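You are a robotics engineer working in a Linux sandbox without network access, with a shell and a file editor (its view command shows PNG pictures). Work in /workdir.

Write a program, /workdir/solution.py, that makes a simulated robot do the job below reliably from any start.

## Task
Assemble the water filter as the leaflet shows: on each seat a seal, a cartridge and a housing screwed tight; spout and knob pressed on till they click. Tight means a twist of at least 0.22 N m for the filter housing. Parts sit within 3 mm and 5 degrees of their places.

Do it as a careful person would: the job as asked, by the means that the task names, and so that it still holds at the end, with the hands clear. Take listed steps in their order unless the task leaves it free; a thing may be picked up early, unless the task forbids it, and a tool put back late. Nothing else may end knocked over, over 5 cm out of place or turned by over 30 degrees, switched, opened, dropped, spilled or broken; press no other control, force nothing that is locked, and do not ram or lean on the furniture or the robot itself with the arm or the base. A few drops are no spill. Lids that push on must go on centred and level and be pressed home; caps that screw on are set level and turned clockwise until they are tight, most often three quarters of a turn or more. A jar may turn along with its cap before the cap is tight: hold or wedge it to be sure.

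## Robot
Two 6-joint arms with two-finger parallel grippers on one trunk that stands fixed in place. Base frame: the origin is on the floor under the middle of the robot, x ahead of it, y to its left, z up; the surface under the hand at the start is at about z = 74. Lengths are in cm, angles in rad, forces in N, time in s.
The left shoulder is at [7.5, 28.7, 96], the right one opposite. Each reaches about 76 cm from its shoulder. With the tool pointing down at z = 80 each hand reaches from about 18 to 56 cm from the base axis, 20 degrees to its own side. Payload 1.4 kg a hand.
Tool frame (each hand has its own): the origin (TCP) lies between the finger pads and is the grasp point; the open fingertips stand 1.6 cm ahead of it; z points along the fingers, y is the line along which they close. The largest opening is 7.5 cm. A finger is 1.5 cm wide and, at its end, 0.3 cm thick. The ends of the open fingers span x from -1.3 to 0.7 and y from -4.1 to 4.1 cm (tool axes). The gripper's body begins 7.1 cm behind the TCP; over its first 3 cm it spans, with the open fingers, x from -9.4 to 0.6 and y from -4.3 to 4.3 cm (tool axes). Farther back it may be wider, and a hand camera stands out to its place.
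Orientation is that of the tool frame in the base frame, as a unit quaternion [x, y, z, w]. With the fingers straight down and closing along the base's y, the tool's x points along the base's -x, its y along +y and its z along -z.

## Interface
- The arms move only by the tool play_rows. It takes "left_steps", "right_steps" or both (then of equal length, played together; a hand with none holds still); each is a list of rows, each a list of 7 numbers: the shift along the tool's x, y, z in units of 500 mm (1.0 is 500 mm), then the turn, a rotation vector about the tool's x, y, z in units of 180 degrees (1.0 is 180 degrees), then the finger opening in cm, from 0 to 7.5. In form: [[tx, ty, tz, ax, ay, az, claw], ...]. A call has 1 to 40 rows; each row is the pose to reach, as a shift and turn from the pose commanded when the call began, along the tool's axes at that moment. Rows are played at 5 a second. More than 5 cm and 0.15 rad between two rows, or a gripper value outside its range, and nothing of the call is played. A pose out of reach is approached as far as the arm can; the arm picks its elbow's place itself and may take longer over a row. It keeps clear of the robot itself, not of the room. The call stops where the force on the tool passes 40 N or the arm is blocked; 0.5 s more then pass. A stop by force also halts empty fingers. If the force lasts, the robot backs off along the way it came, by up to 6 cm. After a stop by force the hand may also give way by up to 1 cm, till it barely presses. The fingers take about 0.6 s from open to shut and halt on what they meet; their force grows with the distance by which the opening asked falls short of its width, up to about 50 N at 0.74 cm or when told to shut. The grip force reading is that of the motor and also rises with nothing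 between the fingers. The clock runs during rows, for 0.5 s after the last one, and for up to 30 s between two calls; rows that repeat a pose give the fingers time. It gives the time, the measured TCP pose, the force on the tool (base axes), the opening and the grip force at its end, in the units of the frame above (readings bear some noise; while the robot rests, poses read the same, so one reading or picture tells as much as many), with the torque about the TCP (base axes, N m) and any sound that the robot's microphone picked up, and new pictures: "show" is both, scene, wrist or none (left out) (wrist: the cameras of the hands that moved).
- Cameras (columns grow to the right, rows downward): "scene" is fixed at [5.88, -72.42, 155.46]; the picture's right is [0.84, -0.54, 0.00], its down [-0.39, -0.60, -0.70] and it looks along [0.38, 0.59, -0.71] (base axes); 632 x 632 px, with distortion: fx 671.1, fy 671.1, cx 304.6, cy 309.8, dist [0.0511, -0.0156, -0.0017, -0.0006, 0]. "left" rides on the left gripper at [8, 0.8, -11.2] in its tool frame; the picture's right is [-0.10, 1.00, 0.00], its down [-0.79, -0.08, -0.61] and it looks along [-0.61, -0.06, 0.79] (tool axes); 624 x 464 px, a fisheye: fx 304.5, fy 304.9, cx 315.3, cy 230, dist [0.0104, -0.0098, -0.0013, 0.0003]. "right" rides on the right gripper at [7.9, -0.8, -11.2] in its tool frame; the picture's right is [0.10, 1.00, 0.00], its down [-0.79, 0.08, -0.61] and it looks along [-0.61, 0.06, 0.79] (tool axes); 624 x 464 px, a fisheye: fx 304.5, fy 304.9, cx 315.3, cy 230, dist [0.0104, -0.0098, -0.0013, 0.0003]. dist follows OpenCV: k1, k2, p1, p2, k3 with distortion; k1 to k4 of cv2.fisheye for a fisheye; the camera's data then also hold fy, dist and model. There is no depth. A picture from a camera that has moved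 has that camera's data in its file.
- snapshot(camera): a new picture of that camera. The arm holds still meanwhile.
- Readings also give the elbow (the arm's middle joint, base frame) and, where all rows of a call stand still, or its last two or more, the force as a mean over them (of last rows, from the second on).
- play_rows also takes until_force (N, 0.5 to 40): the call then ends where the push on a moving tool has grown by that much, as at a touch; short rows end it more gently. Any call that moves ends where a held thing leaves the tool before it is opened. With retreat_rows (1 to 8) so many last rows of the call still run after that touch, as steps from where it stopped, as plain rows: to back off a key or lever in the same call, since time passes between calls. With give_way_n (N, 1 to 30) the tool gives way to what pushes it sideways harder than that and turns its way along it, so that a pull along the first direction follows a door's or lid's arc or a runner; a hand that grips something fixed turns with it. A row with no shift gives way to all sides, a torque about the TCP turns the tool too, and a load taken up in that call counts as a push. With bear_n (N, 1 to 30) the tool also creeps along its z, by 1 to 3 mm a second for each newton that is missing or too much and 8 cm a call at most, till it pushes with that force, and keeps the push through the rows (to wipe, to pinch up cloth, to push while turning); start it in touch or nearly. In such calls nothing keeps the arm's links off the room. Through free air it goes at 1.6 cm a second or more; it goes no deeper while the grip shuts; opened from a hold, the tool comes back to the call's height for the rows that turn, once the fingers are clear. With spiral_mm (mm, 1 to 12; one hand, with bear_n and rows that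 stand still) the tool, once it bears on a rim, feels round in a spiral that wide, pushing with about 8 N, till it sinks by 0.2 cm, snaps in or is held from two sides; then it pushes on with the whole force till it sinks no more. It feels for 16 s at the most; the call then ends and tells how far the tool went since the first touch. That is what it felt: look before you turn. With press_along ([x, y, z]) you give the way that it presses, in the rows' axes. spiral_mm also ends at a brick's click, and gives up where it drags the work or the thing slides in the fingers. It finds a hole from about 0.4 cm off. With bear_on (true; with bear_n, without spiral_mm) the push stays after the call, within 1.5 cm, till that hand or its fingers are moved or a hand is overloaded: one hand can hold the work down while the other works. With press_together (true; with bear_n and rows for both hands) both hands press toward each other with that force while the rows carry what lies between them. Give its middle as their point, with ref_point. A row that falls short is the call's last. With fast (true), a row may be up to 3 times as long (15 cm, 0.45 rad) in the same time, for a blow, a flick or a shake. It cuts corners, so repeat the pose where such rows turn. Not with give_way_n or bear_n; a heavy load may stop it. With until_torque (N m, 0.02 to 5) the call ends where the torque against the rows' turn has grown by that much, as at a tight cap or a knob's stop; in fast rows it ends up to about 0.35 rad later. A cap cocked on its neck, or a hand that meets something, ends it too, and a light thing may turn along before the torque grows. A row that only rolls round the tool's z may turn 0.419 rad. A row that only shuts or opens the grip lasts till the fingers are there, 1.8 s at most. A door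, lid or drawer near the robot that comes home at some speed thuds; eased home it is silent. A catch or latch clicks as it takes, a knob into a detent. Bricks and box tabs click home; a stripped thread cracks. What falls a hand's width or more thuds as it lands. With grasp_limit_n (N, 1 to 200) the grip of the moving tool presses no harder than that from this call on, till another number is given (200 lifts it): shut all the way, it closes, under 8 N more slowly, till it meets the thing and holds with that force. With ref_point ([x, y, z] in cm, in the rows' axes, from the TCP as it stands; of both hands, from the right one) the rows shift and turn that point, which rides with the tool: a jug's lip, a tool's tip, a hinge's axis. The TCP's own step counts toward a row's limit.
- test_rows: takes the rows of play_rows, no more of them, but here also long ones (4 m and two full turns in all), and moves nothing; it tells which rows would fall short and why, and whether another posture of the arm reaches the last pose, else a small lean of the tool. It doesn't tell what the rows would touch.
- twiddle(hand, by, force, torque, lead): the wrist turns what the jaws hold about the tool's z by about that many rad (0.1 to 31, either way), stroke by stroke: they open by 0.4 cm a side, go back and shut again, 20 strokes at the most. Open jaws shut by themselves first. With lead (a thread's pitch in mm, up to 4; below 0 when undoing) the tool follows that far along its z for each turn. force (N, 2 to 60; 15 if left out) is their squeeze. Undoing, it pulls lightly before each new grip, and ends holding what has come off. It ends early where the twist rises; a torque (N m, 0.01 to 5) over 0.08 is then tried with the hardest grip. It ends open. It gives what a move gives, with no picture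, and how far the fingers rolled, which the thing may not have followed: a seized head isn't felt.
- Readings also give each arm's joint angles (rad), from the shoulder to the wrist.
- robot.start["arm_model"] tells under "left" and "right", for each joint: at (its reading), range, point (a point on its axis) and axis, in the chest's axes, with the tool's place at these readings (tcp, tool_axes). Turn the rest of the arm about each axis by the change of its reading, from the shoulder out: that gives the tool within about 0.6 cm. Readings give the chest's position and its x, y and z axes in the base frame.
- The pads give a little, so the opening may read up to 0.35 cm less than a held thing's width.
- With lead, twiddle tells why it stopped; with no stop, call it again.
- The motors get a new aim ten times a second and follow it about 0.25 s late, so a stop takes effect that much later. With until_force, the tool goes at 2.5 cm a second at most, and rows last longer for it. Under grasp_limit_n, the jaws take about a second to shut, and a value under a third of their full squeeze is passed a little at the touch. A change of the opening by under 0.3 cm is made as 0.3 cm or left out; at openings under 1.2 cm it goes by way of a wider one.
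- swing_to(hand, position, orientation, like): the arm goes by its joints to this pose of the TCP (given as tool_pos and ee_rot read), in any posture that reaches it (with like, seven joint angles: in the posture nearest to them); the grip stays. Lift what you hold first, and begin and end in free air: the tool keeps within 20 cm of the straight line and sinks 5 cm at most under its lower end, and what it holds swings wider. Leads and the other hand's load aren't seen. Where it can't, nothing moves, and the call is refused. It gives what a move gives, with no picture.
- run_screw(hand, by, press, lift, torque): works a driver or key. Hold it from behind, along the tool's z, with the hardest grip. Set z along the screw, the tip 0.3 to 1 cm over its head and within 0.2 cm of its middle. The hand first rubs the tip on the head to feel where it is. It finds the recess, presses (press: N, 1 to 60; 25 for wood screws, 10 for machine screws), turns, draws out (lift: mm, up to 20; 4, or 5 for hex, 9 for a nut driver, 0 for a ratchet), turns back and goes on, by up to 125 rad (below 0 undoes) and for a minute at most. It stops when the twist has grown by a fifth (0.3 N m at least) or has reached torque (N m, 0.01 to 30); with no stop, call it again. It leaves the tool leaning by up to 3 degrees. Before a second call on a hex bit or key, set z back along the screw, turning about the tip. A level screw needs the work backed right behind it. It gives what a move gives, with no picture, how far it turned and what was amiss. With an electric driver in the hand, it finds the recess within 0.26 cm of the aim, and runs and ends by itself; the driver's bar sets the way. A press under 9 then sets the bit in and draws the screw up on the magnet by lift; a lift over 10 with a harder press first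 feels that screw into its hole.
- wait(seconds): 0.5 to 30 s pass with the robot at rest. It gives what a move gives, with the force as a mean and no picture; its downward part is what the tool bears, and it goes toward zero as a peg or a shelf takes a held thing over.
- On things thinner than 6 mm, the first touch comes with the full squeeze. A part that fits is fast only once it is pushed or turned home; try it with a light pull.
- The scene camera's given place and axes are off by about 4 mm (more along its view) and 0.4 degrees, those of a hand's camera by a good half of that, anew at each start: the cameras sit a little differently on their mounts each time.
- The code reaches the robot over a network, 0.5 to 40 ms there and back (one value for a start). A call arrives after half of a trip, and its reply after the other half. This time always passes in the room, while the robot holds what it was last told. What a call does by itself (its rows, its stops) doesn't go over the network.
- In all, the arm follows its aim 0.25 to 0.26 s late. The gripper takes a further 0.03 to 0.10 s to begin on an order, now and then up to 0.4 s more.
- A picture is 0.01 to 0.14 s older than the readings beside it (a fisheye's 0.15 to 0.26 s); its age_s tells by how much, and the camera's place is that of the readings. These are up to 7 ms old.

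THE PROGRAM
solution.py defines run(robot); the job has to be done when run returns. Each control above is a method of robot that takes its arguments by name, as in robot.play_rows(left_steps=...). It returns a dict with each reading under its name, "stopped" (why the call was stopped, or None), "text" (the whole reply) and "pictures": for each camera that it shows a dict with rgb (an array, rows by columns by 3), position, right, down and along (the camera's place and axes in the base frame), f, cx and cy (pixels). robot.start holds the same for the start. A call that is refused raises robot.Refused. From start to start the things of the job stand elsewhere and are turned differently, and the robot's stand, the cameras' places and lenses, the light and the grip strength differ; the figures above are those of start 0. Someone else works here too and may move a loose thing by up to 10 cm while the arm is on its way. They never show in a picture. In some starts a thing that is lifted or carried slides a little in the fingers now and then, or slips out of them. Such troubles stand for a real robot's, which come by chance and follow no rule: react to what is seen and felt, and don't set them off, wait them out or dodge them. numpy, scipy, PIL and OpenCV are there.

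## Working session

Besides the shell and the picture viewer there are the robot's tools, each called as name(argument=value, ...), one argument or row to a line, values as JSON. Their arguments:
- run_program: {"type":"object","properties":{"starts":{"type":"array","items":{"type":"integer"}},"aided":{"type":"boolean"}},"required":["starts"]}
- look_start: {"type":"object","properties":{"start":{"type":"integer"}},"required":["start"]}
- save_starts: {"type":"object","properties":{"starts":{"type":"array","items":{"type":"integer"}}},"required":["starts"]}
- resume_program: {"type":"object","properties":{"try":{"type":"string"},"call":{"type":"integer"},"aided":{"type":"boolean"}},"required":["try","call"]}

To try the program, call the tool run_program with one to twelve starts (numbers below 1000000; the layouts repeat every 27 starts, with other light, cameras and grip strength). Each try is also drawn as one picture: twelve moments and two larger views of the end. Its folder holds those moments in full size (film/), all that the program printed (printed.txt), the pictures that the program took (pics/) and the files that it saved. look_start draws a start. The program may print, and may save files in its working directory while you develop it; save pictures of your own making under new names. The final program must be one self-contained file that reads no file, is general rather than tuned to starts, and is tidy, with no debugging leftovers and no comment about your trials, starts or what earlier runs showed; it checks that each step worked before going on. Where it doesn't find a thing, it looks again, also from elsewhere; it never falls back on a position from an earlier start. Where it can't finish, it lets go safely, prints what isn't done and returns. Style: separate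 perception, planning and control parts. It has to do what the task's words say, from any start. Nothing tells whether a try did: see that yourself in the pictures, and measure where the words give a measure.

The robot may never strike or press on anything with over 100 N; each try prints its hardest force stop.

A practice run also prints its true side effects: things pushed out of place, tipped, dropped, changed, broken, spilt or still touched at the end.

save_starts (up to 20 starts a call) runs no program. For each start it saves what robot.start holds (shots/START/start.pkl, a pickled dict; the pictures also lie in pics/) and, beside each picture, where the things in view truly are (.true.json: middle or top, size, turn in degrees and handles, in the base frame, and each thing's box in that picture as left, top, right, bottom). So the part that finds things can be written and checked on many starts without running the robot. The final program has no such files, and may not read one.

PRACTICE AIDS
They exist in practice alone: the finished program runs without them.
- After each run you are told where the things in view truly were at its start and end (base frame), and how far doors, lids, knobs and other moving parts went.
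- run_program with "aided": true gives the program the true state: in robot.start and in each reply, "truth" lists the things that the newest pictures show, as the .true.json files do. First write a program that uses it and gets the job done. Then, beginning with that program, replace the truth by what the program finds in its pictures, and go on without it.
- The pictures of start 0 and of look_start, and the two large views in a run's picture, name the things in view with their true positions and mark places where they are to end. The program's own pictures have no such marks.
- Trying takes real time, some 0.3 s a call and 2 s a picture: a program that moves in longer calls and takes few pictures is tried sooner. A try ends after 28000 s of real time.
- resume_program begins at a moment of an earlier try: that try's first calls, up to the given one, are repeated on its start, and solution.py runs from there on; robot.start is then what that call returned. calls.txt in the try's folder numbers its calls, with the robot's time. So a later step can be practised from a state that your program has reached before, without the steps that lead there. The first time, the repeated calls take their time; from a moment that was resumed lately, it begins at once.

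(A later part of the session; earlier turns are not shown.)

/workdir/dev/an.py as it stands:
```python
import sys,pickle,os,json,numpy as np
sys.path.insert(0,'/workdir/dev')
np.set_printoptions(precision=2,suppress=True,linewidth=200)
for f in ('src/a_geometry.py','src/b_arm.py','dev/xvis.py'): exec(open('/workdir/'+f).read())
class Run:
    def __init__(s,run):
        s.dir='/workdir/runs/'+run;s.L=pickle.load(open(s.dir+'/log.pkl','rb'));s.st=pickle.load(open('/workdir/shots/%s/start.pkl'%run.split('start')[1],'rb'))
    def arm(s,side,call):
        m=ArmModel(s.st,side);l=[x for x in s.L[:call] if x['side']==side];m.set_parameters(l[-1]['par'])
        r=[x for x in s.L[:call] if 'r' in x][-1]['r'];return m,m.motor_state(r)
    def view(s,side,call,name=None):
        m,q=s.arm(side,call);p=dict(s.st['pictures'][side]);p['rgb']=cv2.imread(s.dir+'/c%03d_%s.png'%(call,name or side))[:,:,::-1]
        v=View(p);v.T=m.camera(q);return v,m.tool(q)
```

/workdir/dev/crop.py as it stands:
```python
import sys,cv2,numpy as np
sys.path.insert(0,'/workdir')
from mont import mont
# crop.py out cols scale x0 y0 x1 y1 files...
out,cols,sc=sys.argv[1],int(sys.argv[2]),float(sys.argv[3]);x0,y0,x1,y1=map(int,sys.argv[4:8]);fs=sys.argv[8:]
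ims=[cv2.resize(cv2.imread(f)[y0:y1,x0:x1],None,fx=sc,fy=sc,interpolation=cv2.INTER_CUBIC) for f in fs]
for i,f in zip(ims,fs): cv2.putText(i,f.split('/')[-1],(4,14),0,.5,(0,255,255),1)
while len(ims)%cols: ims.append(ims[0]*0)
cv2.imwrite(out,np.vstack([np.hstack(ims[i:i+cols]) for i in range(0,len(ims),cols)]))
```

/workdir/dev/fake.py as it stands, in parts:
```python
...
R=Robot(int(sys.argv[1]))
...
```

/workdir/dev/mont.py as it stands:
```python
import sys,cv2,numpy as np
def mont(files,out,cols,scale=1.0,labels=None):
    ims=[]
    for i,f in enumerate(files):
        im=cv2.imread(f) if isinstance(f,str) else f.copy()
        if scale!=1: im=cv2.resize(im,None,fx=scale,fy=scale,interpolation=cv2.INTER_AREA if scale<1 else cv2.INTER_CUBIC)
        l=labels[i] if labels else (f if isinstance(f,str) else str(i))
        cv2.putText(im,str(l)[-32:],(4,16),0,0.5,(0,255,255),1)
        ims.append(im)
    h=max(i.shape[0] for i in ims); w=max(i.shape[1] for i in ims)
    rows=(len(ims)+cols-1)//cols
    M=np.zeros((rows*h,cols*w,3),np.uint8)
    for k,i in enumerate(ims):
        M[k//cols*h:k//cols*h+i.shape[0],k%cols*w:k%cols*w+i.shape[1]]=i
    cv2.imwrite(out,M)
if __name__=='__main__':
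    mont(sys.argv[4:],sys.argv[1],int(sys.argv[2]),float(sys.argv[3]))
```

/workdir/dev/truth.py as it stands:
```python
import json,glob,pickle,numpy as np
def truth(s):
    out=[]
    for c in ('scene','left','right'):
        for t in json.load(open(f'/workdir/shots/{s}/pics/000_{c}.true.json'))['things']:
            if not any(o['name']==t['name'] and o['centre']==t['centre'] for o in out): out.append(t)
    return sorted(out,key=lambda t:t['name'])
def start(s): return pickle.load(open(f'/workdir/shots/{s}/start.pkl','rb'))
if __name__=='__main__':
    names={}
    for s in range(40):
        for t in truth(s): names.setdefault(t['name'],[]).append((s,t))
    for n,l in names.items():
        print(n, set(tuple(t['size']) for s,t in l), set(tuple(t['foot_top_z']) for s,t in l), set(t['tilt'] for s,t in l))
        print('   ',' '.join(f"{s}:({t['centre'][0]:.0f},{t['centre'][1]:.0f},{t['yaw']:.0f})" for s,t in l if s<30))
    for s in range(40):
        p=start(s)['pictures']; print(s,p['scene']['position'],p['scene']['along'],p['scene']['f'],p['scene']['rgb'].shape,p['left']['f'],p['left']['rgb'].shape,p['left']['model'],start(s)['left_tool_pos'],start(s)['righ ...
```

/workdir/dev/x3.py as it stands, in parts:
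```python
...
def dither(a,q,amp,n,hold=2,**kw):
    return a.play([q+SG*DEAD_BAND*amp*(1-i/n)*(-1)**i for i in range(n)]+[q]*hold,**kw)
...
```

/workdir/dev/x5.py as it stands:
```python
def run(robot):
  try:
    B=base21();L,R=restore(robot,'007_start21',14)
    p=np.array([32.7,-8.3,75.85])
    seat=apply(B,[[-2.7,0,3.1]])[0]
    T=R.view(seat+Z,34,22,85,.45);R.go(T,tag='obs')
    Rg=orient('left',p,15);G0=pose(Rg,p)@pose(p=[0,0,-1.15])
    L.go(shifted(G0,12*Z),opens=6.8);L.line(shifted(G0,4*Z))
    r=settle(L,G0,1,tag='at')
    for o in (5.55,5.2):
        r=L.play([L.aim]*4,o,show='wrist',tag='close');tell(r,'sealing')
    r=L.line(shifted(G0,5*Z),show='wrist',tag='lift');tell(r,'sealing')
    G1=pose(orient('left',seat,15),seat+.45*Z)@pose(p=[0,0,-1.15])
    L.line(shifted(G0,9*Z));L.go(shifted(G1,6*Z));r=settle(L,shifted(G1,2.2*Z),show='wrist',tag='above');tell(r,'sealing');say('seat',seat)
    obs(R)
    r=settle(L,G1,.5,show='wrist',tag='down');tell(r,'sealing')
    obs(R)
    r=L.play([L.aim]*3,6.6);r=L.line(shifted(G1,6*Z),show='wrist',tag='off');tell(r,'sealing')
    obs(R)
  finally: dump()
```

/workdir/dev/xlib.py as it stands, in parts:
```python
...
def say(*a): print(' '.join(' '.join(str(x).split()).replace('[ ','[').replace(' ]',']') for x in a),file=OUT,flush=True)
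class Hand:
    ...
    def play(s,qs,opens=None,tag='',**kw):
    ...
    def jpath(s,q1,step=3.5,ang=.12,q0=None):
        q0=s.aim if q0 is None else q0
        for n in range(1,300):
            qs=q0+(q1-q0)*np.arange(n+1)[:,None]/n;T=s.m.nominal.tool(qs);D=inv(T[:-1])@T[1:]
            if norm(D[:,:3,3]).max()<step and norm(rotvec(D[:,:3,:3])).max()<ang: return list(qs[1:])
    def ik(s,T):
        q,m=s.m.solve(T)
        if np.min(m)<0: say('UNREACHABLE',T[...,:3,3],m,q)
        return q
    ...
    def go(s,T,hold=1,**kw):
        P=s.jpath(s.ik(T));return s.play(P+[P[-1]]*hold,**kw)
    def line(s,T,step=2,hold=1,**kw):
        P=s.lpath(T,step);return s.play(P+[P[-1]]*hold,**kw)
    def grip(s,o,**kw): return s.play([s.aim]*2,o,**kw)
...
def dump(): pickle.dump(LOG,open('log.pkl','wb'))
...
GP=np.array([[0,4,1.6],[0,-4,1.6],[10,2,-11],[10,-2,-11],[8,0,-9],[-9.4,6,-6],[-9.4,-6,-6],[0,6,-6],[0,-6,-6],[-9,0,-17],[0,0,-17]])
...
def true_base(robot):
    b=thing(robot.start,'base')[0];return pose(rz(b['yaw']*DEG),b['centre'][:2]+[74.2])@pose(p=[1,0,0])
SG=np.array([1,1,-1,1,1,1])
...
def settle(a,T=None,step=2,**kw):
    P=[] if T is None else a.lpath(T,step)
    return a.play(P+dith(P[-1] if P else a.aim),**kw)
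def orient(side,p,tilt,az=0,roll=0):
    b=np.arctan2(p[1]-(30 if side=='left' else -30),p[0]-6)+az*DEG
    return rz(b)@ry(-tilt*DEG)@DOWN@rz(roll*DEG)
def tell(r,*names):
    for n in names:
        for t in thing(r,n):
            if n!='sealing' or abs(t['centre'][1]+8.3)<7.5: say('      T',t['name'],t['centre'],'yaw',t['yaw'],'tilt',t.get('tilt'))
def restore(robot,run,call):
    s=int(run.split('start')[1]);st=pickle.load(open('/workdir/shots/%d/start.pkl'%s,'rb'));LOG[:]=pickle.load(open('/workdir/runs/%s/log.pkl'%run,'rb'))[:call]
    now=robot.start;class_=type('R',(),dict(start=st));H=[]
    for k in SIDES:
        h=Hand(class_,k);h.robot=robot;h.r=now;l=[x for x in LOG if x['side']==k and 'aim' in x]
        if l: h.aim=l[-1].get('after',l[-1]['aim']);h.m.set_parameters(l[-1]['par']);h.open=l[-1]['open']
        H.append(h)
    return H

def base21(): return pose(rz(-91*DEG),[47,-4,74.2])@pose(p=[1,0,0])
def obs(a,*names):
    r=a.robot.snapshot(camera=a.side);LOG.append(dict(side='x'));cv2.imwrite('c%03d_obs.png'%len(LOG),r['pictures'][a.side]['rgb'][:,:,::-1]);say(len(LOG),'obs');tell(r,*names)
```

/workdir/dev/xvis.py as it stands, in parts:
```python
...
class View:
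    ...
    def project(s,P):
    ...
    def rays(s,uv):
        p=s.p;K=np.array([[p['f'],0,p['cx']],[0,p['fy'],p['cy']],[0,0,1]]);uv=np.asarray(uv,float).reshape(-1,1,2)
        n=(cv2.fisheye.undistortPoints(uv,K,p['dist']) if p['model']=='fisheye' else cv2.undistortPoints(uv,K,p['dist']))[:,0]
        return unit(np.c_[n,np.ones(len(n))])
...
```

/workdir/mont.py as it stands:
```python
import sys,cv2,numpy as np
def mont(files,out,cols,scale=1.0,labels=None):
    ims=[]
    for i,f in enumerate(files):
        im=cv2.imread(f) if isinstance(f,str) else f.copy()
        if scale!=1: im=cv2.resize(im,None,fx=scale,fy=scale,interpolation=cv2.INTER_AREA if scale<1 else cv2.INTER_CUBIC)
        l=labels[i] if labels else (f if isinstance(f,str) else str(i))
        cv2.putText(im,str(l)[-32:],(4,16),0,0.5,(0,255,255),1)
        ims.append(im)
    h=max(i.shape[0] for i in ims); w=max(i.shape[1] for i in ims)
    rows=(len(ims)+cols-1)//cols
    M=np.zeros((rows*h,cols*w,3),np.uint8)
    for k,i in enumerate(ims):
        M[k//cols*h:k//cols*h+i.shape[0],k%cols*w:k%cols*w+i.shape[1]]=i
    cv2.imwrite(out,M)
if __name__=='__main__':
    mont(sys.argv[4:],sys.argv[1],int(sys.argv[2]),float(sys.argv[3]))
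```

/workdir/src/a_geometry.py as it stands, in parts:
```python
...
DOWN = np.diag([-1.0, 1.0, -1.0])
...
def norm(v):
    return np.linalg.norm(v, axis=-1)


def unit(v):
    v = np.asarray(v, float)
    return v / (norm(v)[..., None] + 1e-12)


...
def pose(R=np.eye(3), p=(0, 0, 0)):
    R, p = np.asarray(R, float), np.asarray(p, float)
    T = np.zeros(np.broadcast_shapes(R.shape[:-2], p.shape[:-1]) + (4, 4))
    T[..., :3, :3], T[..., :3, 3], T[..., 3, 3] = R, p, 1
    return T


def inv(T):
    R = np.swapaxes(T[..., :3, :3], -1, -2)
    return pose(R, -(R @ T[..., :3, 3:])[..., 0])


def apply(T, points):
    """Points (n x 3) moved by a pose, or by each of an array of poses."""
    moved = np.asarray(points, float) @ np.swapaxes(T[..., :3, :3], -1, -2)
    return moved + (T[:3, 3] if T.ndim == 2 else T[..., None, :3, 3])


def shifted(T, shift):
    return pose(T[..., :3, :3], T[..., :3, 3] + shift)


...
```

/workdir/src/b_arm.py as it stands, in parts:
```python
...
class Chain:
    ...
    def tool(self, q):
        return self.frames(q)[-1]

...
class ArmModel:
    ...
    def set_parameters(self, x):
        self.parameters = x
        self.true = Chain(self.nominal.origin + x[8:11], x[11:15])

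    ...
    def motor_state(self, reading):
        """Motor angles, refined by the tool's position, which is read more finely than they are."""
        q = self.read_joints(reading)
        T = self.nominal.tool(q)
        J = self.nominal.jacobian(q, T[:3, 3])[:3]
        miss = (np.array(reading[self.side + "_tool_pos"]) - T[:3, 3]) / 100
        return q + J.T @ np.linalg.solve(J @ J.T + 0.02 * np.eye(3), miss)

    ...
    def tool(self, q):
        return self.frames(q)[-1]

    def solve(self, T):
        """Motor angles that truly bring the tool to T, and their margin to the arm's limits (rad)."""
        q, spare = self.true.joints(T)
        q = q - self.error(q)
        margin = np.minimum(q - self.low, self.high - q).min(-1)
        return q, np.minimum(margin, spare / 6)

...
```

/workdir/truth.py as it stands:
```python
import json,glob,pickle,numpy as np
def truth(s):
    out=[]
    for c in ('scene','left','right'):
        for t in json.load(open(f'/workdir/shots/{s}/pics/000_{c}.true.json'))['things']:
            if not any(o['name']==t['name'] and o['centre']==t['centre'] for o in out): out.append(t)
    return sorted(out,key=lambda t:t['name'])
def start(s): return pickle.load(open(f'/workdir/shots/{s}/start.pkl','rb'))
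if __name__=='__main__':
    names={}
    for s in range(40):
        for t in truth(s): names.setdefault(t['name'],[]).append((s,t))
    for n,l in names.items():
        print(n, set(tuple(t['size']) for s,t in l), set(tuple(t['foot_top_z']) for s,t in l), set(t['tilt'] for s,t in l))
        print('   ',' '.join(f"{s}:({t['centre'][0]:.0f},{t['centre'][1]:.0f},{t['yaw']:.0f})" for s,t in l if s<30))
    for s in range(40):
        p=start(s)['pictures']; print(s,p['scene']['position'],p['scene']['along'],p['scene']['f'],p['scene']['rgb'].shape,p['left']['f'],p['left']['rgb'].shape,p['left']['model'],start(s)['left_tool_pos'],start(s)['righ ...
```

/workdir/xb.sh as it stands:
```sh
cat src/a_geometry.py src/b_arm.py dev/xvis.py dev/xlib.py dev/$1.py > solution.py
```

View /workdir/v/a.png

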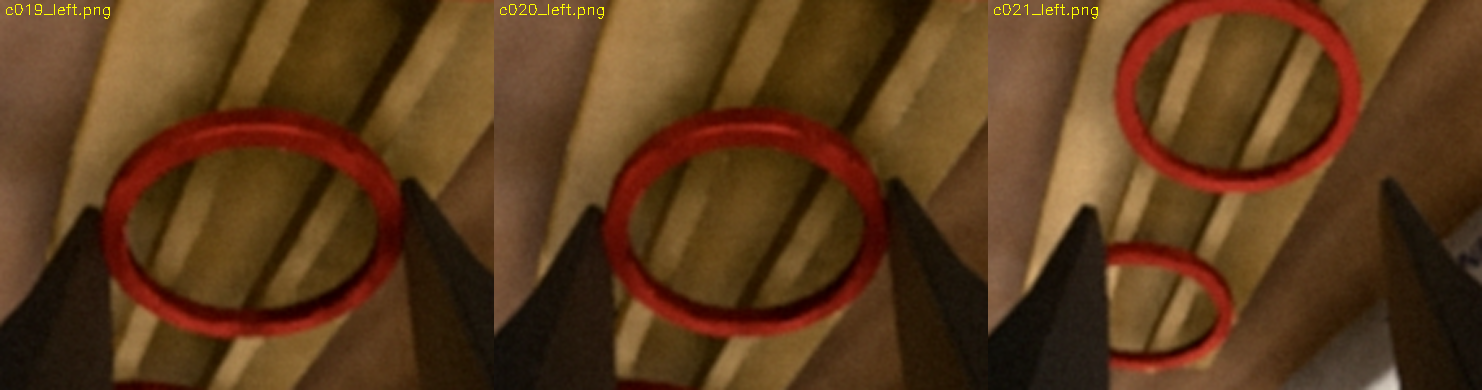

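```bash
cd /workdir && python3 - <<'E'
exec(open('/workdir/dev/an.py').read())
r=Run('006_start21');r7=Run('009_start21');m,_=r7.arm('left',14)
for c in (60,61,62,63,70,71,72,75,76):
    q=m.motor_state(r.L[c-1]['r']);T=m.tool(q);print(c,apply(T,[[.65,0,1.6],[-.65,0,1.6]])[:,2],r.L[c-1]['r']['left_contact_force'])
# ring pose from the picture, in tool frame
from scipy.optimize import least_squares
for c in (19,21):
    v,T=r7.view('left',c);I=v.img;red=(I[...,0]>2.2*I[...,1])&(I[...,0]>70)
    n,lab,st,ce=cv2.connectedComponentsWithStats(red.astype(np.uint8));k=1+np.argmax(st[1:,4])
    cs=cv2.findContours((lab==k).astype(np.uint8),cv2.RETR_EXTERNAL,cv2.CHAIN_APPROX_NONE)[0][0][:,0]
    d=v.rays(cs)@v.T[:3,:3].T;e=v.T[:3,3]
    def f(x):
        out=[]
        for dz in (-.2,.2):
            P=e+d*((x[2]+dz-e[2])/d[:,2])[:,None];out.append(norm(P[:,:2]-x[:2])-2.83)
        return np.minimum(*out)
    x=least_squares(f,[32.7,-8.3,75.85],loss='soft_l1',f_scale=.05);print(c,x.x,x.fun.std(),apply(inv(T),[x.x]))
E
```

```text
60 [74.38 74.33] [-0.3, -0.2, 0.5]
61 [73.52 73.46] [0.3, -0.1, 7.2]
62 [73.38 73.32] [0.0, 1.1, 15.3]
63 [73.93 73.86] [-0.3, 0.4, -0.7]
70 [73.5  74.31] [-0.5, -0.2, 0.7]
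71 [73.42 74.23] [2.1, 0.0, 2.1]
72 [73.34 74.15] [1.7, -0.7, 7.7]
75 [73.19 73.99] [1.6, -1.1, 10.6]
76 [73.47 74.27] [0.0, -0.3, 1.8]
19 [28.47 -1.57 85.84] 3.740425948019575e-11 [[  5.05   0.37 -10.63]]
21 [32.92 -8.43 75.64] 0.04294954957689897 [[0.77 0.08 5.9 ]]
```

```bash
cd /workdir && python3 - <<'E'
s=open('dev/xlib.py').read()
s=s.replace("[47,-4,74.2]","[47,-4,74.5]").replace("b['centre'][:2]+[74.2]","b['centre'][:2]+[74.5]")
s=s.replace("h.m.set_parameters(l[-1]['par']);","h.m.set_parameters(l[-1]['par']+.3*np.eye(21)[10]*(run=='007_start21'));")
open('dev/xlib.py','w').write(s)
s=open('dev/x5.py').read()
s=s.replace("for o in (5.55,5.2):","for o in (5.3,):").replace("-1.15","-1.05")
s=s.replace("seat+.45*Z","seat+.65*Z")
open('dev/x5.py','w').write(s)
E
sh xb.sh x5
```

```text
(no output)
```

resume_program(
  try="007_start21",
  call=14,
  aided=true,
)

```text
start 21: the program ran to its end; ended at 75 s after 15 calls; force stops 0; side effects: none; picture: runs/010_start21/film.png
truly, at the start (base frame, cm): water filter base middle [47.0, -4.0, 77.3], turned -91.0 degrees; sealing ring middle [31.3, 0.1, 75.8], turned -81.0 degrees; white sediment cartridge middle [65.9, 25.4, 77.8], turned -91.0 degrees; sealing ring middle [32.7, -8.3, 75.8], turned -81.0 degrees; black carbon cartridge middle [42.5, 34.4, 77.8], turned 146.0 degrees; sealing ring middle [34.1, -16.6, 75.8], turned -81.0 degrees; orange mineral cartridge middle [59.8, 13.4, 77.8], turned -134.0 degrees; filter housing middle [61.9, -21.1, 76.8], turned -3.0 degrees; filter housing middle [31.8, -28.5, 76.8], turned 63.0 degrees; filter housing middle [40.7, -30.1, 76.8], turned 152.0 degrees; swivel spout middle [36.2, -41.3, 75.0], turned -3.0 degrees; tap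 knob middle [49.2, 34.9, 74.9], turned -170.0 degrees; seal rest middle [32.7, -8.3, 74.8], turned -81.0 degrees; spout holder middle [56.5, -34.0, 75.5], turned -90.0 degrees
truly, at the end (base frame, cm): water filter base middle [47.0, -4.0, 77.3], turned -91.0 degrees; sealing ring middle [31.3, 0.1, 75.8], turned -81.0 degrees; white sediment cartridge middle [65.9, 25.4, 77.8], turned -91.0 degrees; sealing ring middle [32.7, -8.4, 75.8], turned -88.0 degrees; black carbon cartridge middle [42.5, 34.4, 77.8], turned 146.0 degrees; sealing ring middle [34.1, -16.6, 75.8], turned -81.0 degrees; orange mineral cartridge middle [59.8, 13.4, 77.8], turned -134.0 degrees; filter housing middle [61.9, -21.1, 76.8], turned -3.0 degrees; filter housing middle [31.8, -28.5, 76.8], turned 63.0 degrees; filter housing middle [40.7, -30.1, 76.8], turned 152.0 degrees; swivel spout middle [36.2, -41.3, 75.0], turned -3.0 degrees; tap knob middle [49.2, 34.9, 74.9], turned -170.0 degrees; seal rest middle [32.7, -8.3, 74.8], turned -81.0 degrees; leaflet middle [83.2, -9.4, 87.3], turned -97.0 degrees
```

```bash
cd /workdir/runs/010_start21 && sed -n 4,9p out.txt | cut -c1-170; python3 ../../dev/crop.py ../../v/a.png 2 3.6 220 110 410 260 c019_left.png c020_left.png
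```

```text
18 at l t60.2 12 p [32.43 -8. 76.76] dr [0.1 0.3 0.2] dp [-0.12 0.07 -0.11] F [-0.4 0.5 0.1] [-0.03 -0.05 0.03] o 6.8 0.1  
19 close l t61.8 4 p [32.48 -8.01 76.76] dr [0.2 -0. 0.2] dp [-0.06 0.06 -0.1] F [0.7 -0.3 -0.2] [0. 0.03 0.01] o 5.32 0.8  
T sealing ring [32.7, -8.2, 75.9] yaw -81.0 tilt 0
20 lift l t63.1 4 p [32.53 -8. 81.45] dr [0.5 0.1 0.2] dp [-0.01 0.07 -0.41] F [0.5 0.1 -0.3] [-0.03 0. -0.01] o 5.3 0.5  
T sealing ring [32.7, -8.3, 79.8] yaw -81.0 tilt 0
21  l t64.5 4 p [32.56 -7.96 85.4] dr [0.4 0.1 0.2] dp [0.02 0.12 -0.46] F [1.7 -1.6 -0.3] [-0.04 0.01 -0.01] o 5.3 0.1  
```

View /workdir/v/a.png

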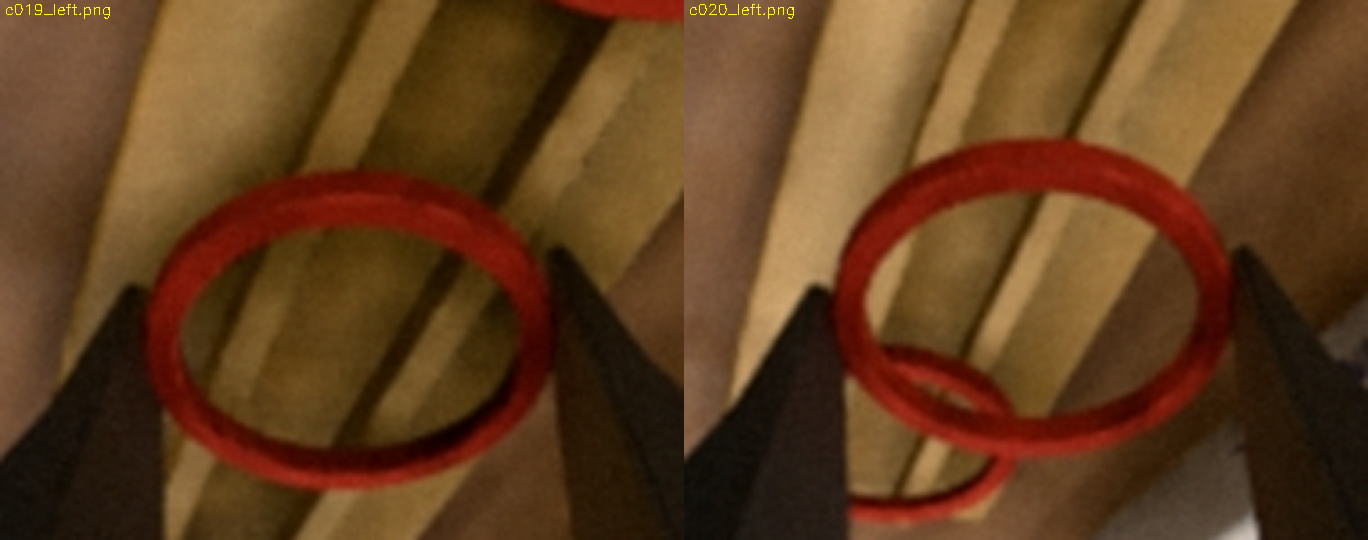

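```bash
cd /workdir && sed -i "s/if n!='sealing' or abs(t\['centre'\]\[1\]+8.3)<7.5: say(/if n!='sealing' or t['centre'] not in ([31.3,0.1,75.8],[32.7,-8.3,75.8],[34.1,-16.6,75.8]): say(/" dev/xlib.py && cat > dev/x6.py <<'E'
def run(robot):
  try:
    B=base21();L,R=restore(robot,'007_start21',14)
    p=np.array([32.7,-8.3,75.85])
    seat=apply(B,[[-2.7,0,3.1]])[0]
    T=R.view(seat+Z,34,22,85,.45);R.go(T,tag='obs')
    Rg=orient('left',p,15);G0=pose(Rg,p)@pose(p=[0,0,-.9])
    L.go(shifted(G0,12*Z),opens=6.8);L.line(shifted(G0,4*Z))
    r=settle(L,G0,1,tag='at')
    for o in (4.9,4.3):
        r=L.play([L.aim]*4,o,show='wrist',tag='close');tell(r,'sealing')
    r=L.line(shifted(G0,2*Z),show='wrist',tag='lift');tell(r,'sealing')
    r=L.play([L.aim]*20,show='wrist',tag='hold');tell(r,'sealing')
    for o in (3.5,2.5):
        r=L.play([L.aim]*4,o,show='wrist',tag='close');tell(r,'sealing')
    L.line(G0);L.grip(6.8);r=L.line(shifted(G0,4*Z),show='wrist',tag='off');tell(r,'sealing')
    p=np.array([31.3,.1,75.85]);Rg=orient('left',p,15,roll=-25);G0=pose(Rg,p+2.62*Rg[:,1])@pose(p=[0,0,-1.1])
    L.go(shifted(G0,4*Z),opens=2.2);r=settle(L,G0,1,show='wrist',tag='at')
    r=L.play([L.aim]*6,0,grasp_limit_n=12,show='wrist',tag='pinch');tell(r,'sealing')
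    r=L.line(shifted(G0,3*Z),show='wrist',tag='lift');tell(r,'sealing')
    r=L.play([L.aim]*20,show='wrist',tag='hold');tell(r,'sealing')
    obs(R)
  finally: dump()
E
sh xb.sh x6;python3 dev/fake.py 21 2>&1 | tail -5; grep -n UNREACH /tmp/fake/out.txt | head
```

```text
fake ok 36.8 18
```

resume_program(
  try="007_start21",
  call=14,
  aided=true,
)

```text
start 21: the program ran to its end; ended at 94 s after 19 calls; force stops 0; side effects: wf seal0 is still touched; picture: runs/011_start21/film.png
truly, at the start (base frame, cm): water filter base middle [47.0, -4.0, 77.3], turned -91.0 degrees; sealing ring middle [31.3, 0.1, 75.8], turned -81.0 degrees; white sediment cartridge middle [65.9, 25.4, 77.8], turned -91.0 degrees; sealing ring middle [32.7, -8.3, 75.8], turned -81.0 degrees; black carbon cartridge middle [42.5, 34.4, 77.8], turned 146.0 degrees; sealing ring middle [34.1, -16.6, 75.8], turned -81.0 degrees; orange mineral cartridge middle [59.8, 13.4, 77.8], turned -134.0 degrees; filter housing middle [61.9, -21.1, 76.8], turned -3.0 degrees; filter housing middle [31.8, -28.5, 76.8], turned 63.0 degrees; filter housing middle [40.7, -30.1, 76.8], turned 152.0 degrees; swivel spout middle [36.2, -41.3, 75.0], turned -3.0 degrees; tap knob middle [49.2, 34.9, 74.9], turned -170.0 degrees; seal rest middle [32.7, -8.3, 74.8], turned -81.0 degrees; spout holder middle [56.5, -34.0, 75.5], turned -90.0 degrees
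truly, at the end (base frame, cm): water filter base middle [47.0, -4.0, 77.3], turned -91.0 degrees; sealing ring middle [30.9, 0.4, 78.2], turned -69.0 degrees; white sediment cartridge middle [65.9, 25.4, 77.8], turned -91.0 degrees; sealing ring middle [32.4, -7.7, 75.8], turned -77.0 degrees; black carbon cartridge middle [42.5, 34.4, 77.8], turned 146.0 degrees; sealing ring middle [34.3, -16.6, 75.8], turned -79.0 degrees; orange mineral cartridge middle [59.8, 13.4, 77.8], turned -134.0 degrees; filter housing middle [61.9, -21.1, 76.8], turned -3.0 degrees; filter housing middle [31.8, -28.5, 76.8], turned 63.0 degrees; filter housing middle [40.7, -30.1, 76.8], turned 152.0 degrees; swivel spout middle [36.2, -41.3, 75.0], turned -3.0 degrees; tap knob middle [49.2, 34.9, 74.9], turned -170.0 degrees; seal rest middle [32.6, -8.2, 74.8], turned -79.0 degrees; spout holder middle [56.5, -34.0, 75.5], turned -90.0 degrees; leaflet middle [83.2, -9.4, 87.3], turned -97.0 degrees
```

```bash
cd /workdir/runs/011_start21 && sed -n '4,$p' out.txt | cut -c1-170; python3 ../../dev/crop.py ../../v/a.png 4 1.7 170 100 400 280 c019_left.png c020_left.png c021_left.png c022_left.png c024_left.png c029_left.png c030_left.png c032_left.png
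```

```text
18 at l t60.2 12 p [32.55 -8.12 76.69] dr [0.1 -0.1 0.1] dp [-0.02 -0.01 -0.03] F [-0.8 1.2 0.2] [-0.01 -0.02 0.01] o 6.8 0.1  
19 close l t61.8 4 p [32.55 -8.12 76.69] dr [0. 0.1 0.1] dp [-0.01 -0.01 -0.03] F [0.9 -0.9 0.3] [-0.02 0.02 0.01] o 4.91 1.0  
20 close l t63.4 4 p [32.58 -8.11 76.7] dr [0. 0. 0.1] dp [0.01 -0. -0.02] F [0.3 0.2 0.4] [0. 0.01 -0.01] o 4.3 0.6  
T sealing ring [31.1, 0.1, 75.8] yaw -79.0 tilt 0
T sealing ring [34.2, -16.6, 75.8] yaw -79.0 tilt 0
21 lift l t64.5 3 p [32.48 -7.84 78.14] dr [0.5 0.3 0.1] dp [-0.08 0.26 -0.57] F [-0.7 -1.2 -1.1] [-0.03 0.01 0.] o 4.32 1.1  
T sealing ring [31.1, 0.1, 75.8] yaw -79.0 tilt 0
T sealing ring [32.5, -8.0, 76.5] yaw -80.0 tilt 1
T sealing ring [34.2, -16.6, 75.8] yaw -79.0 tilt 0
22 hold l t69.1 20 p [32.46 -7.9 78.32] dr [0.4 0.3 0.1] dp [-0.1 0.21 -0.4] F [0.2 -0. -1.] [0. 0.01 0.] o 4.3 0.0  
T sealing ring [31.1, 0.1, 75.8] yaw -79.0 tilt 0
T sealing ring [32.6, -8.0, 75.8] yaw -81.0 tilt 0
T sealing ring [34.2, -16.6, 75.8] yaw -79.0 tilt 0
23 close l t70.6 4 p [32.5 -7.95 78.31] dr [0.2 0.2 0.1] dp [-0.06 0.16 -0.4] F [1.4 -1.4 -0.8] [-0.01 -0.02 -0.01] o 3.5 0.1  
T sealing ring [31.1, 0.1, 75.8] yaw -79.0 tilt 0
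T sealing ring [32.6, -8.0, 75.8] yaw -81.0 tilt 0
T sealing ring [34.2, -16.6, 75.8] yaw -79.0 tilt 0
24 close l t72.2 4 p [32.49 -7.92 78.31] dr [0.1 0.4 0.1] dp [-0.07 0.18 -0.4] F [-0. -0.2 -0.5] [-0.02 -0.04 -0.03] o 2.5 0.0  
T sealing ring [31.1, 0.1, 75.8] yaw -79.0 tilt 0
T sealing ring [32.6, -8.0, 75.8] yaw -81.0 tilt 0
T sealing ring [34.2, -16.6, 75.8] yaw -79.0 tilt 0
25  l t73.2 2 p [32.55 -8.19 77.46] dr [-0.5 -0.2 0.1] dp [-0.01 -0.09 0.74] F [0.2 -0.1 2.6] [0.03 0.04 0.01] o 2.5 0.1  
26  l t78.9 2 p [32.58 -8.16 77.34] dr [-0.4 -0.2 0.1] dp [0.02 -0.06 0.62] F [0.4 -0.5 1.3] [0.12 0.04 0.02] o 3.98 0.0  
27 off l t80.3 4 p [32.47 -7.84 80.5] dr [0.3 0.2 0.1] dp [-0.1 0.27 -0.22] F [0.1 -0.1 -0.7] [-0.02 -0.02 -0.01] o 3.98 0.1  
T sealing ring [31.1, 0.1, 75.8] yaw -79.0 tilt 0
T sealing ring [32.4, -7.8, 79.0] yaw -77.0 tilt 1
T sealing ring [34.2, -16.6, 75.8] yaw -79.0 tilt 0
28  l t82.0 6 p [32.07 2.72 80.32] dr [0.5 0.2 -0.2] dp [-0.16 0.05 -0.3] F [0.2 -0.2 -0.7] [0.02 -0.03 -0.02] o 2.18 0.0  
29 at l t85.0 12 p [32.23 2.59 77.05] dr [-0.3 -0.1 -0.1] dp [-0.01 -0.09 0.43] F [0.7 -0.7 3.1] [0.06 0.03 -0.01] o 2.2 0.1  
30 pinch l t87.8 6 p [32.4 2.24 77.23] dr [-1.1 -0.3 -0.] dp [0.16 -0.43 0.61] F [0.1 -0.2 3.1] [0.06 0.06 -0.01] o 0.47 14.4  
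T sealing ring [31.4, -0.2, 76.2] yaw -69.0 tilt 7
T sealing ring [32.4, -7.7, 75.8] yaw -77.0 tilt 0
T sealing ring [34.3, -16.6, 75.8] yaw -79.0 tilt 0
31 lift l t88.9 3 p [31.87 2.8 79.28] dr [-0. 0.6 -0.1] dp [-0.36 0.12 -0.34] F [0. 0.4 -1.] [-0.01 0.01 -0.02] o 0.47 14.5  
T sealing ring [30.9, 0.4, 78.1] yaw -69.0 tilt 7
T sealing ring [32.4, -7.7, 75.8] yaw -77.0 tilt 0
T sealing ring [34.3, -16.6, 75.8] yaw -79.0 tilt 0
32 hold l t93.5 20 p [31.88 2.79 79.3] dr [-0.1 0.6 -0.1] dp [-0.35 0.12 -0.33] F [-0.1 -0.1 -0.7] [-0.05 -0.03 0.] o 0.48 14.6  
T sealing ring [30.9, 0.4, 78.2] yaw -69.0 tilt 7
T sealing ring [32.4, -7.7, 75.8] yaw -77.0 tilt 0
T sealing ring [34.3, -16.6, 75.8] yaw -79.0 tilt 0
33 obs
```

View /workdir/v/a.png

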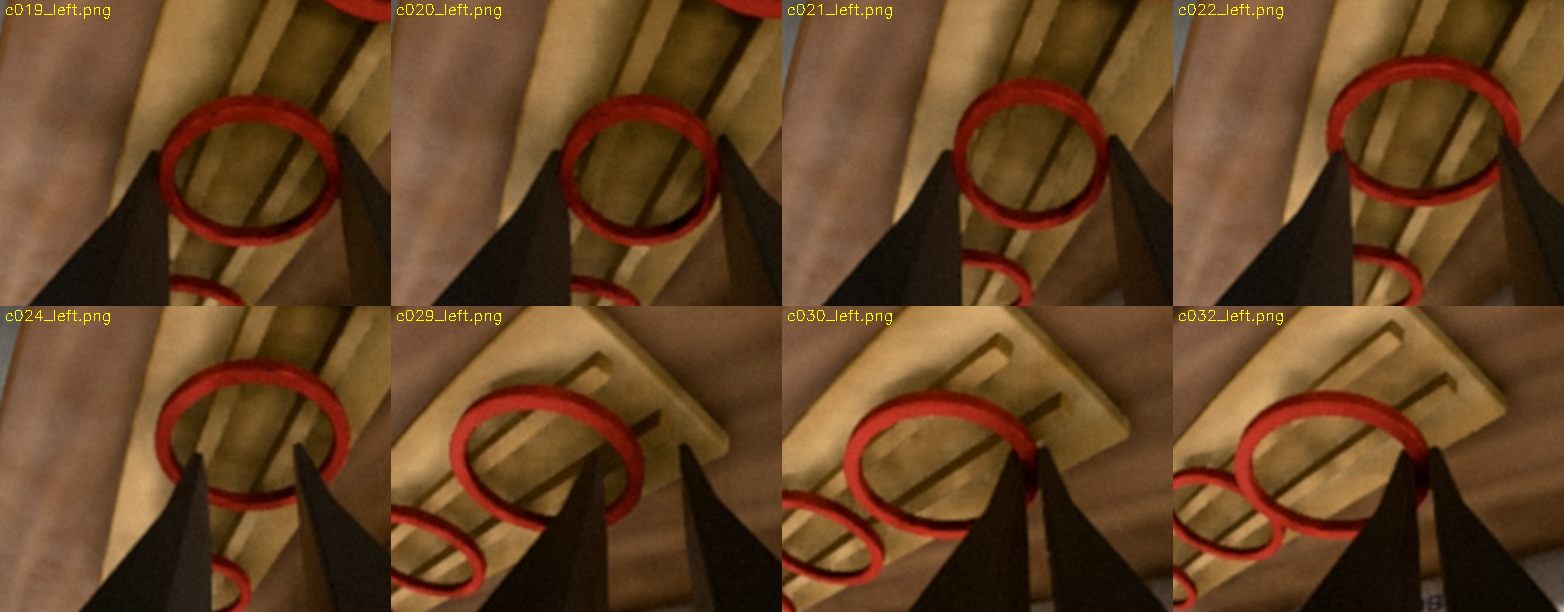

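```bash
cd /workdir
python3 - <<'E'
exec(open('/workdir/dev/an.py').read())
r=Run('006_start21')
# corner pixels (left camera) at 7.5 and 0 -> 3D
from scipy.optimize import least_squares
ims=[]
for c in (8,12):
    v,T=r.view('left',c);I=np.clip((v.img/255)**.45*255,0,255).astype(np.uint8)[150:,90:560]
    I=cv2.resize(I,None,fx=1.7,fy=1.7,interpolation=cv2.INTER_CUBIC)
    for x in range(100,560,20): cv2.line(I,(int((x-90+.5)*1.7),0),(int((x-90+.5)*1.7),6 if x%100 else 14),(255,255,0),1)
    for y in range(160,464,20): cv2.line(I,(0,int((y-150+.5)*1.7)),(6 if y%100 else 14,int((y-150+.5)*1.7)),(255,255,0),1)
    ims.append(I)
cv2.imwrite('/workdir/v/a.png',np.hstack(ims)[:,:,::-1])
E
```

```text
(no output)
```

View /workdir/v/a.png

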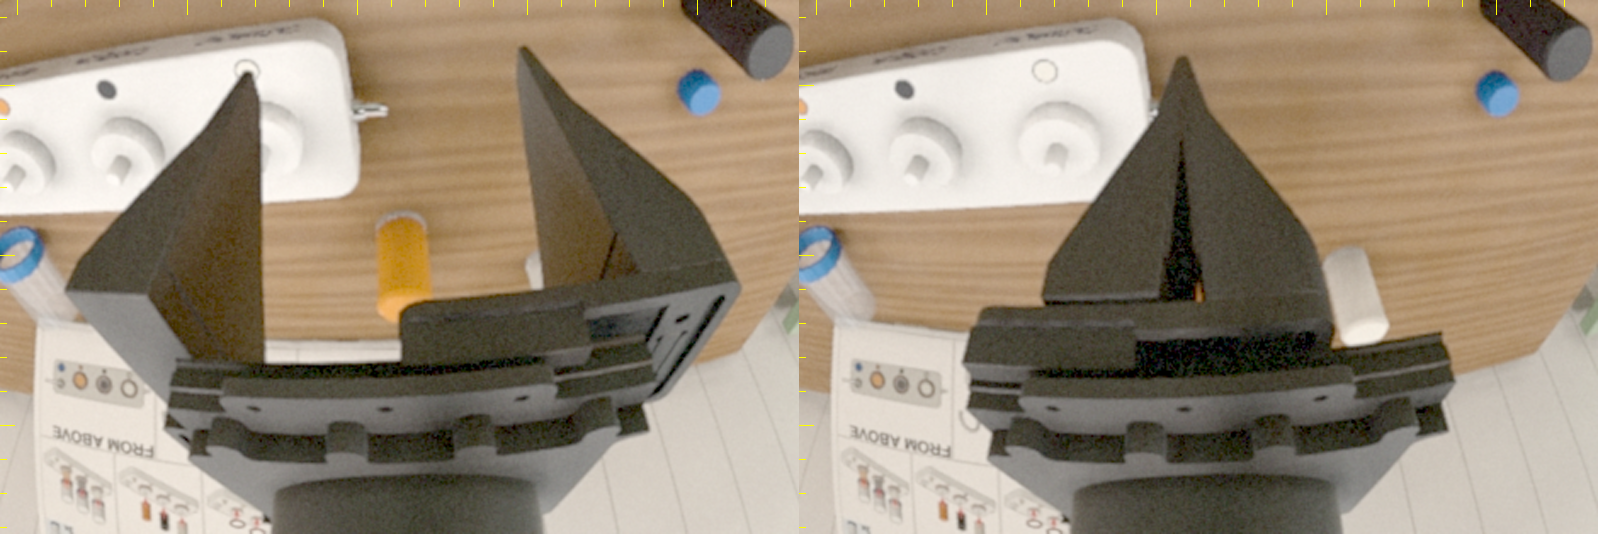

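```bash
cd /workdir && python3 - <<'E'
exec(open('/workdir/dev/an.py').read())
r=Run('006_start21')
v,T=r.view('left',8);C=inv(T)@v.T
def ray(p): return v.rays((np.array([p])+.5)/1.7+[90,150]-.5)[0]@C[:3,:3].T
for n,sg,a,b in [('tip',-1,(247,72),(379,58)),('kink',-1,(205,135),(353,118)),('o1',-1,(75,268),(250,265)),('o2',-1,(68,288),(243,298)),('in',-1,(148,293),(361,298)),('tip',1,(524,47),(385,57)),('kink',1,(568,95),(411,113)),('o1',1,(700,208),(510,238)),('o2',1,(740,285),(535,330)),('rack',1,(404,308),(182,310)),('in',1,(640,278),(405,298))]:
    o1=C[:3,3]-[0,sg*3.75,0];o2=C[:3,3];d1,d2=ray(a),ray(b)
    t=np.linalg.lstsq(np.c_[d1,-d2],o2-o1,rcond=None)[0];print(n,sg,(o1+t[0]*d1+o2+t[1]*d2)/2,norm(o1+t[0]*d1-o2-t[1]*d2).round(2))
for p in [(177,361),(643,336),(655,375),(648,432),(165,425),(190,460),(272,515),(543,515)]:
    d=ray(p);print(p,[(C[:3,3]+d*(z-C[2,3])/d[2]).round(1) for z in (-7.1,-8.5)])
for p in [(265,362),(262,200),(260,95),(545,288),(530,200),(518,70)]:
    d=ray(p);y=-3.83 if p[0]<400 else 3.83;print(p,C[:3,3]+d*(y-C[1,3])/d[1])
E
```

```text
tip -1 [1.11 0.01 1.12] 0.03
kink -1 [ 0.92 -0.6  -1.4 ] 0.11
o1 -1 [ 1.29 -2.12 -5.93] 0.09
o2 -1 [ 1.07 -2.24 -6.37] 0.07
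in -1 [ 1.25 -0.2  -6.54] 0.1
tip 1 [1.29 0.19 0.86] 0.0
kink 1 [ 1.13  0.76 -1.45] 0.15
o1 1 [ 1.21  2.31 -5.48] 0.12
o2 1 [ 1.06  2.43 -7.23] 0.15
rack 1 [ 1.09 -3.29 -6.71] 0.02
in 1 [ 1.36  0.5  -6.77] 0.09
(177, 361) [array([-0.1, -3.8, -7.1]), array([ 2.7, -2.2, -8.5])]
(643, 336) [array([-0.1,  4.6, -7.1]), array([ 2.6,  3.3, -8.5])]
(655, 375) [array([-2.1,  5.6, -7.1]), array([ 1.3,  4. , -8.5])]
(648, 432) [array([-6.4,  6.9, -7.1]), array([-1.5,  4.8, -8.5])]
(165, 425) [array([-3.8, -5.8, -7.1]), array([ 0.2, -3.6, -8.5])]
(190, 460) [array([-6.9, -6.5, -7.1]), array([-1.9, -4. , -8.5])]
(272, 515) [array([-15.2,  -6.2,  -7.1]), array([-7.3, -3.8, -8.5])]
(543, 515) [array([-17.9,   5.7,  -7.1]), array([-9.1,  4. , -8.5])]
(265, 362) [-4.98 -3.83 -4.47]
(262, 200) [-2.35 -3.83 -0.5 ]
(260, 95) [-0.22 -3.83  1.93]
(545, 288) [-2.89  3.83 -3.88]
(530, 200) [-2.12  3.83 -1.48]
(518, 70) [0.51 3.83 0.97]
```

```bash
cd /workdir && cat > dev/x7.py <<'E'
def look(a,c,dist,elev,az,up=.35):
    for d in np.arange(dist,45,1.):
        for da in (0,-15,15,-30,30):
            T=a.view(c,d,elev,az+da,up)
            if a.m.solve(T)[1]>.05 and apply(T,GP)[:,2].min()>83.5:
                P=a.jpath(a.ik(T));say('look',d,az+da);return a.play(P+[P[-1]]*2,show='wrist',tag='look')
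    say('no view',c,elev,az)
def run(robot):
  try:
    B=base21();L,R=restore(robot,'007_start21',14)
    L.go(pose(DOWN,[35,20,100]))
    look(L,[45,34.5,77],16,45,0);look(L,[46,34.5,77],16,40,60);look(L,[62,18,78],16,35,0);look(L,[62,18,78],16,55,-30)
    L.go(pose(DOWN,[25,45,98]))
    look(R,[36,-41,75],16,80,0,.3);look(R,[36,-41,75],16,50,-60);look(R,[36,-30,77],16,60,0);look(R,[36,-30,77],16,60,70);look(R,[59,-26,77],16,45,0);look(R,[59,-26,77],16,50,-40);look(R,[47,-18,78],14,35,10)
  finally: dump()
E
sh xb.sh x7;python3 dev/fake.py 21 2>&1 | tail -5; grep -E "UNREACH|no view|^look" /tmp/fake/out.txt | tr '\n' ';'
```

```text
fake ok 35.1 13
look 21.0 0;look 21.0 60;look 20.0 0;look 26.0 -15;look 23.0 0;look 23.0 -60;look 21.0 0;look 21.0 70;look 21.0 0;look 21.0 -40;look 20.0 10;
```

resume_program(
  try="007_start21",
  call=14,
  aided=true,
)

```text
start 21: the program ran to its end; ended at 85 s after 13 calls; force stops 0; side effects: none; picture: runs/012_start21/film.png
truly, at the start (base frame, cm): water filter base middle [47.0, -4.0, 77.3], turned -91.0 degrees; sealing ring middle [31.3, 0.1, 75.8], turned -81.0 degrees; white sediment cartridge middle [65.9, 25.4, 77.8], turned -91.0 degrees; sealing ring middle [32.7, -8.3, 75.8], turned -81.0 degrees; black carbon cartridge middle [42.5, 34.4, 77.8], turned 146.0 degrees; sealing ring middle [34.1, -16.6, 75.8], turned -81.0 degrees; orange mineral cartridge middle [59.8, 13.4, 77.8], turned -134.0 degrees; filter housing middle [61.9, -21.1, 76.8], turned -3.0 degrees; filter housing middle [31.8, -28.5, 76.8], turned 63.0 degrees; filter housing middle [40.7, -30.1, 76.8], turned 152.0 degrees; swivel spout middle [36.2, -41.3, 75.0], turned -3.0 degrees; tap knob middle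 [49.2, 34.9, 74.9], turned -170.0 degrees; seal rest middle [32.7, -8.3, 74.8], turned -81.0 degrees; spout holder middle [56.5, -34.0, 75.5], turned -90.0 degrees
truly, at the end (base frame, cm): water filter base middle [47.0, -4.0, 77.3], turned -91.0 degrees; sealing ring middle [31.3, 0.1, 75.8], turned -81.0 degrees; white sediment cartridge middle [65.9, 25.4, 77.8], turned -91.0 degrees; sealing ring middle [32.7, -8.3, 75.8], turned -81.0 degrees; black carbon cartridge middle [42.5, 34.4, 77.8], turned 146.0 degrees; sealing ring middle [34.1, -16.6, 75.8], turned -81.0 degrees; orange mineral cartridge middle [59.8, 13.4, 77.8], turned -134.0 degrees; filter housing middle [61.9, -21.1, 76.8], turned -3.0 degrees; filter housing middle [31.8, -28.5, 76.8], turned 63.0 degrees; filter housing middle [40.7, -30.1, 76.8], turned 152.0 degrees; swivel spout middle [36.2, -41.3, 75.0], turned -3.0 degrees; tap knob middle [49.2, 34.9, 74.9], turned -170.0 degrees; seal rest middle [32.7, -8.3, 74.8], turned -81.0 degrees; spout holder middle [56.5, -34.0, 75.5], turned -90.0 degrees; leaflet middle [83.2, -9.4, 87.3], turned -97.0 degrees
```

```bash
cd /workdir/runs/012_start21 && cat > ../../dev/zoom.py <<'E'
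def zoom(v,c,span,n=380,up=Z):
    "upright pinhole close-up of point c"
    d=np.array(c)-v.T[:3,3];L=norm(d);d=d/L;r=unit(np.cross(d,up));u=np.cross(d,r)
    g=(np.arange(n)-(n-1)/2)/n*span;P=np.array(c)+g[None,:,None]*r+g[:,None,None]*u
    uv=v.project(apply(inv(v.T),P)).astype(np.float32)
    I=cv2.remap(v.img,uv[...,0],uv[...,1],cv2.INTER_CUBIC);return np.clip((np.clip(I,0,255)/255)**.8*255,0,255).astype(np.uint8)[:,:,::-1]
def grid(ims,cols,out='/workdir/v/a.png'):
    ims=list(ims)
    while len(ims)%cols: ims.append(ims[0]*0)
    cv2.imwrite(out,np.vstack([np.hstack(ims[i:i+cols]) for i in range(0,len(ims),cols)]))
E
python3 - <<'E'
exec(open('/workdir/dev/an.py').read());exec(open('/workdir/dev/zoom.py').read())
r=Run('012_start21')
S=[('left',16,[42.5,34.4,77.8],11),('left',17,[49.2,34.9,75],6),('left',18,[59.8,13.4,77.8],11),('left',18,[65.9,25.4,77.8],11),
('right',21,[36.2,-41.3,75],20),('right',22,[36.2,-41.3,75],20),('right',23,[31.8,-28.5,76.8],14),('right',23,[40.7,-30.1,76.8],14),
('right',24,[31.8,-28.5,76.8],14),('right',25,[61.9,-21.1,76.8],14),('right',25,[56.5,-34,75],15),('right',27,[48.5,-18.5,78.5],11)]
grid([zoom(r.view(s,c)[0],p,w) for s,c,p,w in S],4)
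E
```

```text
(no output)
```

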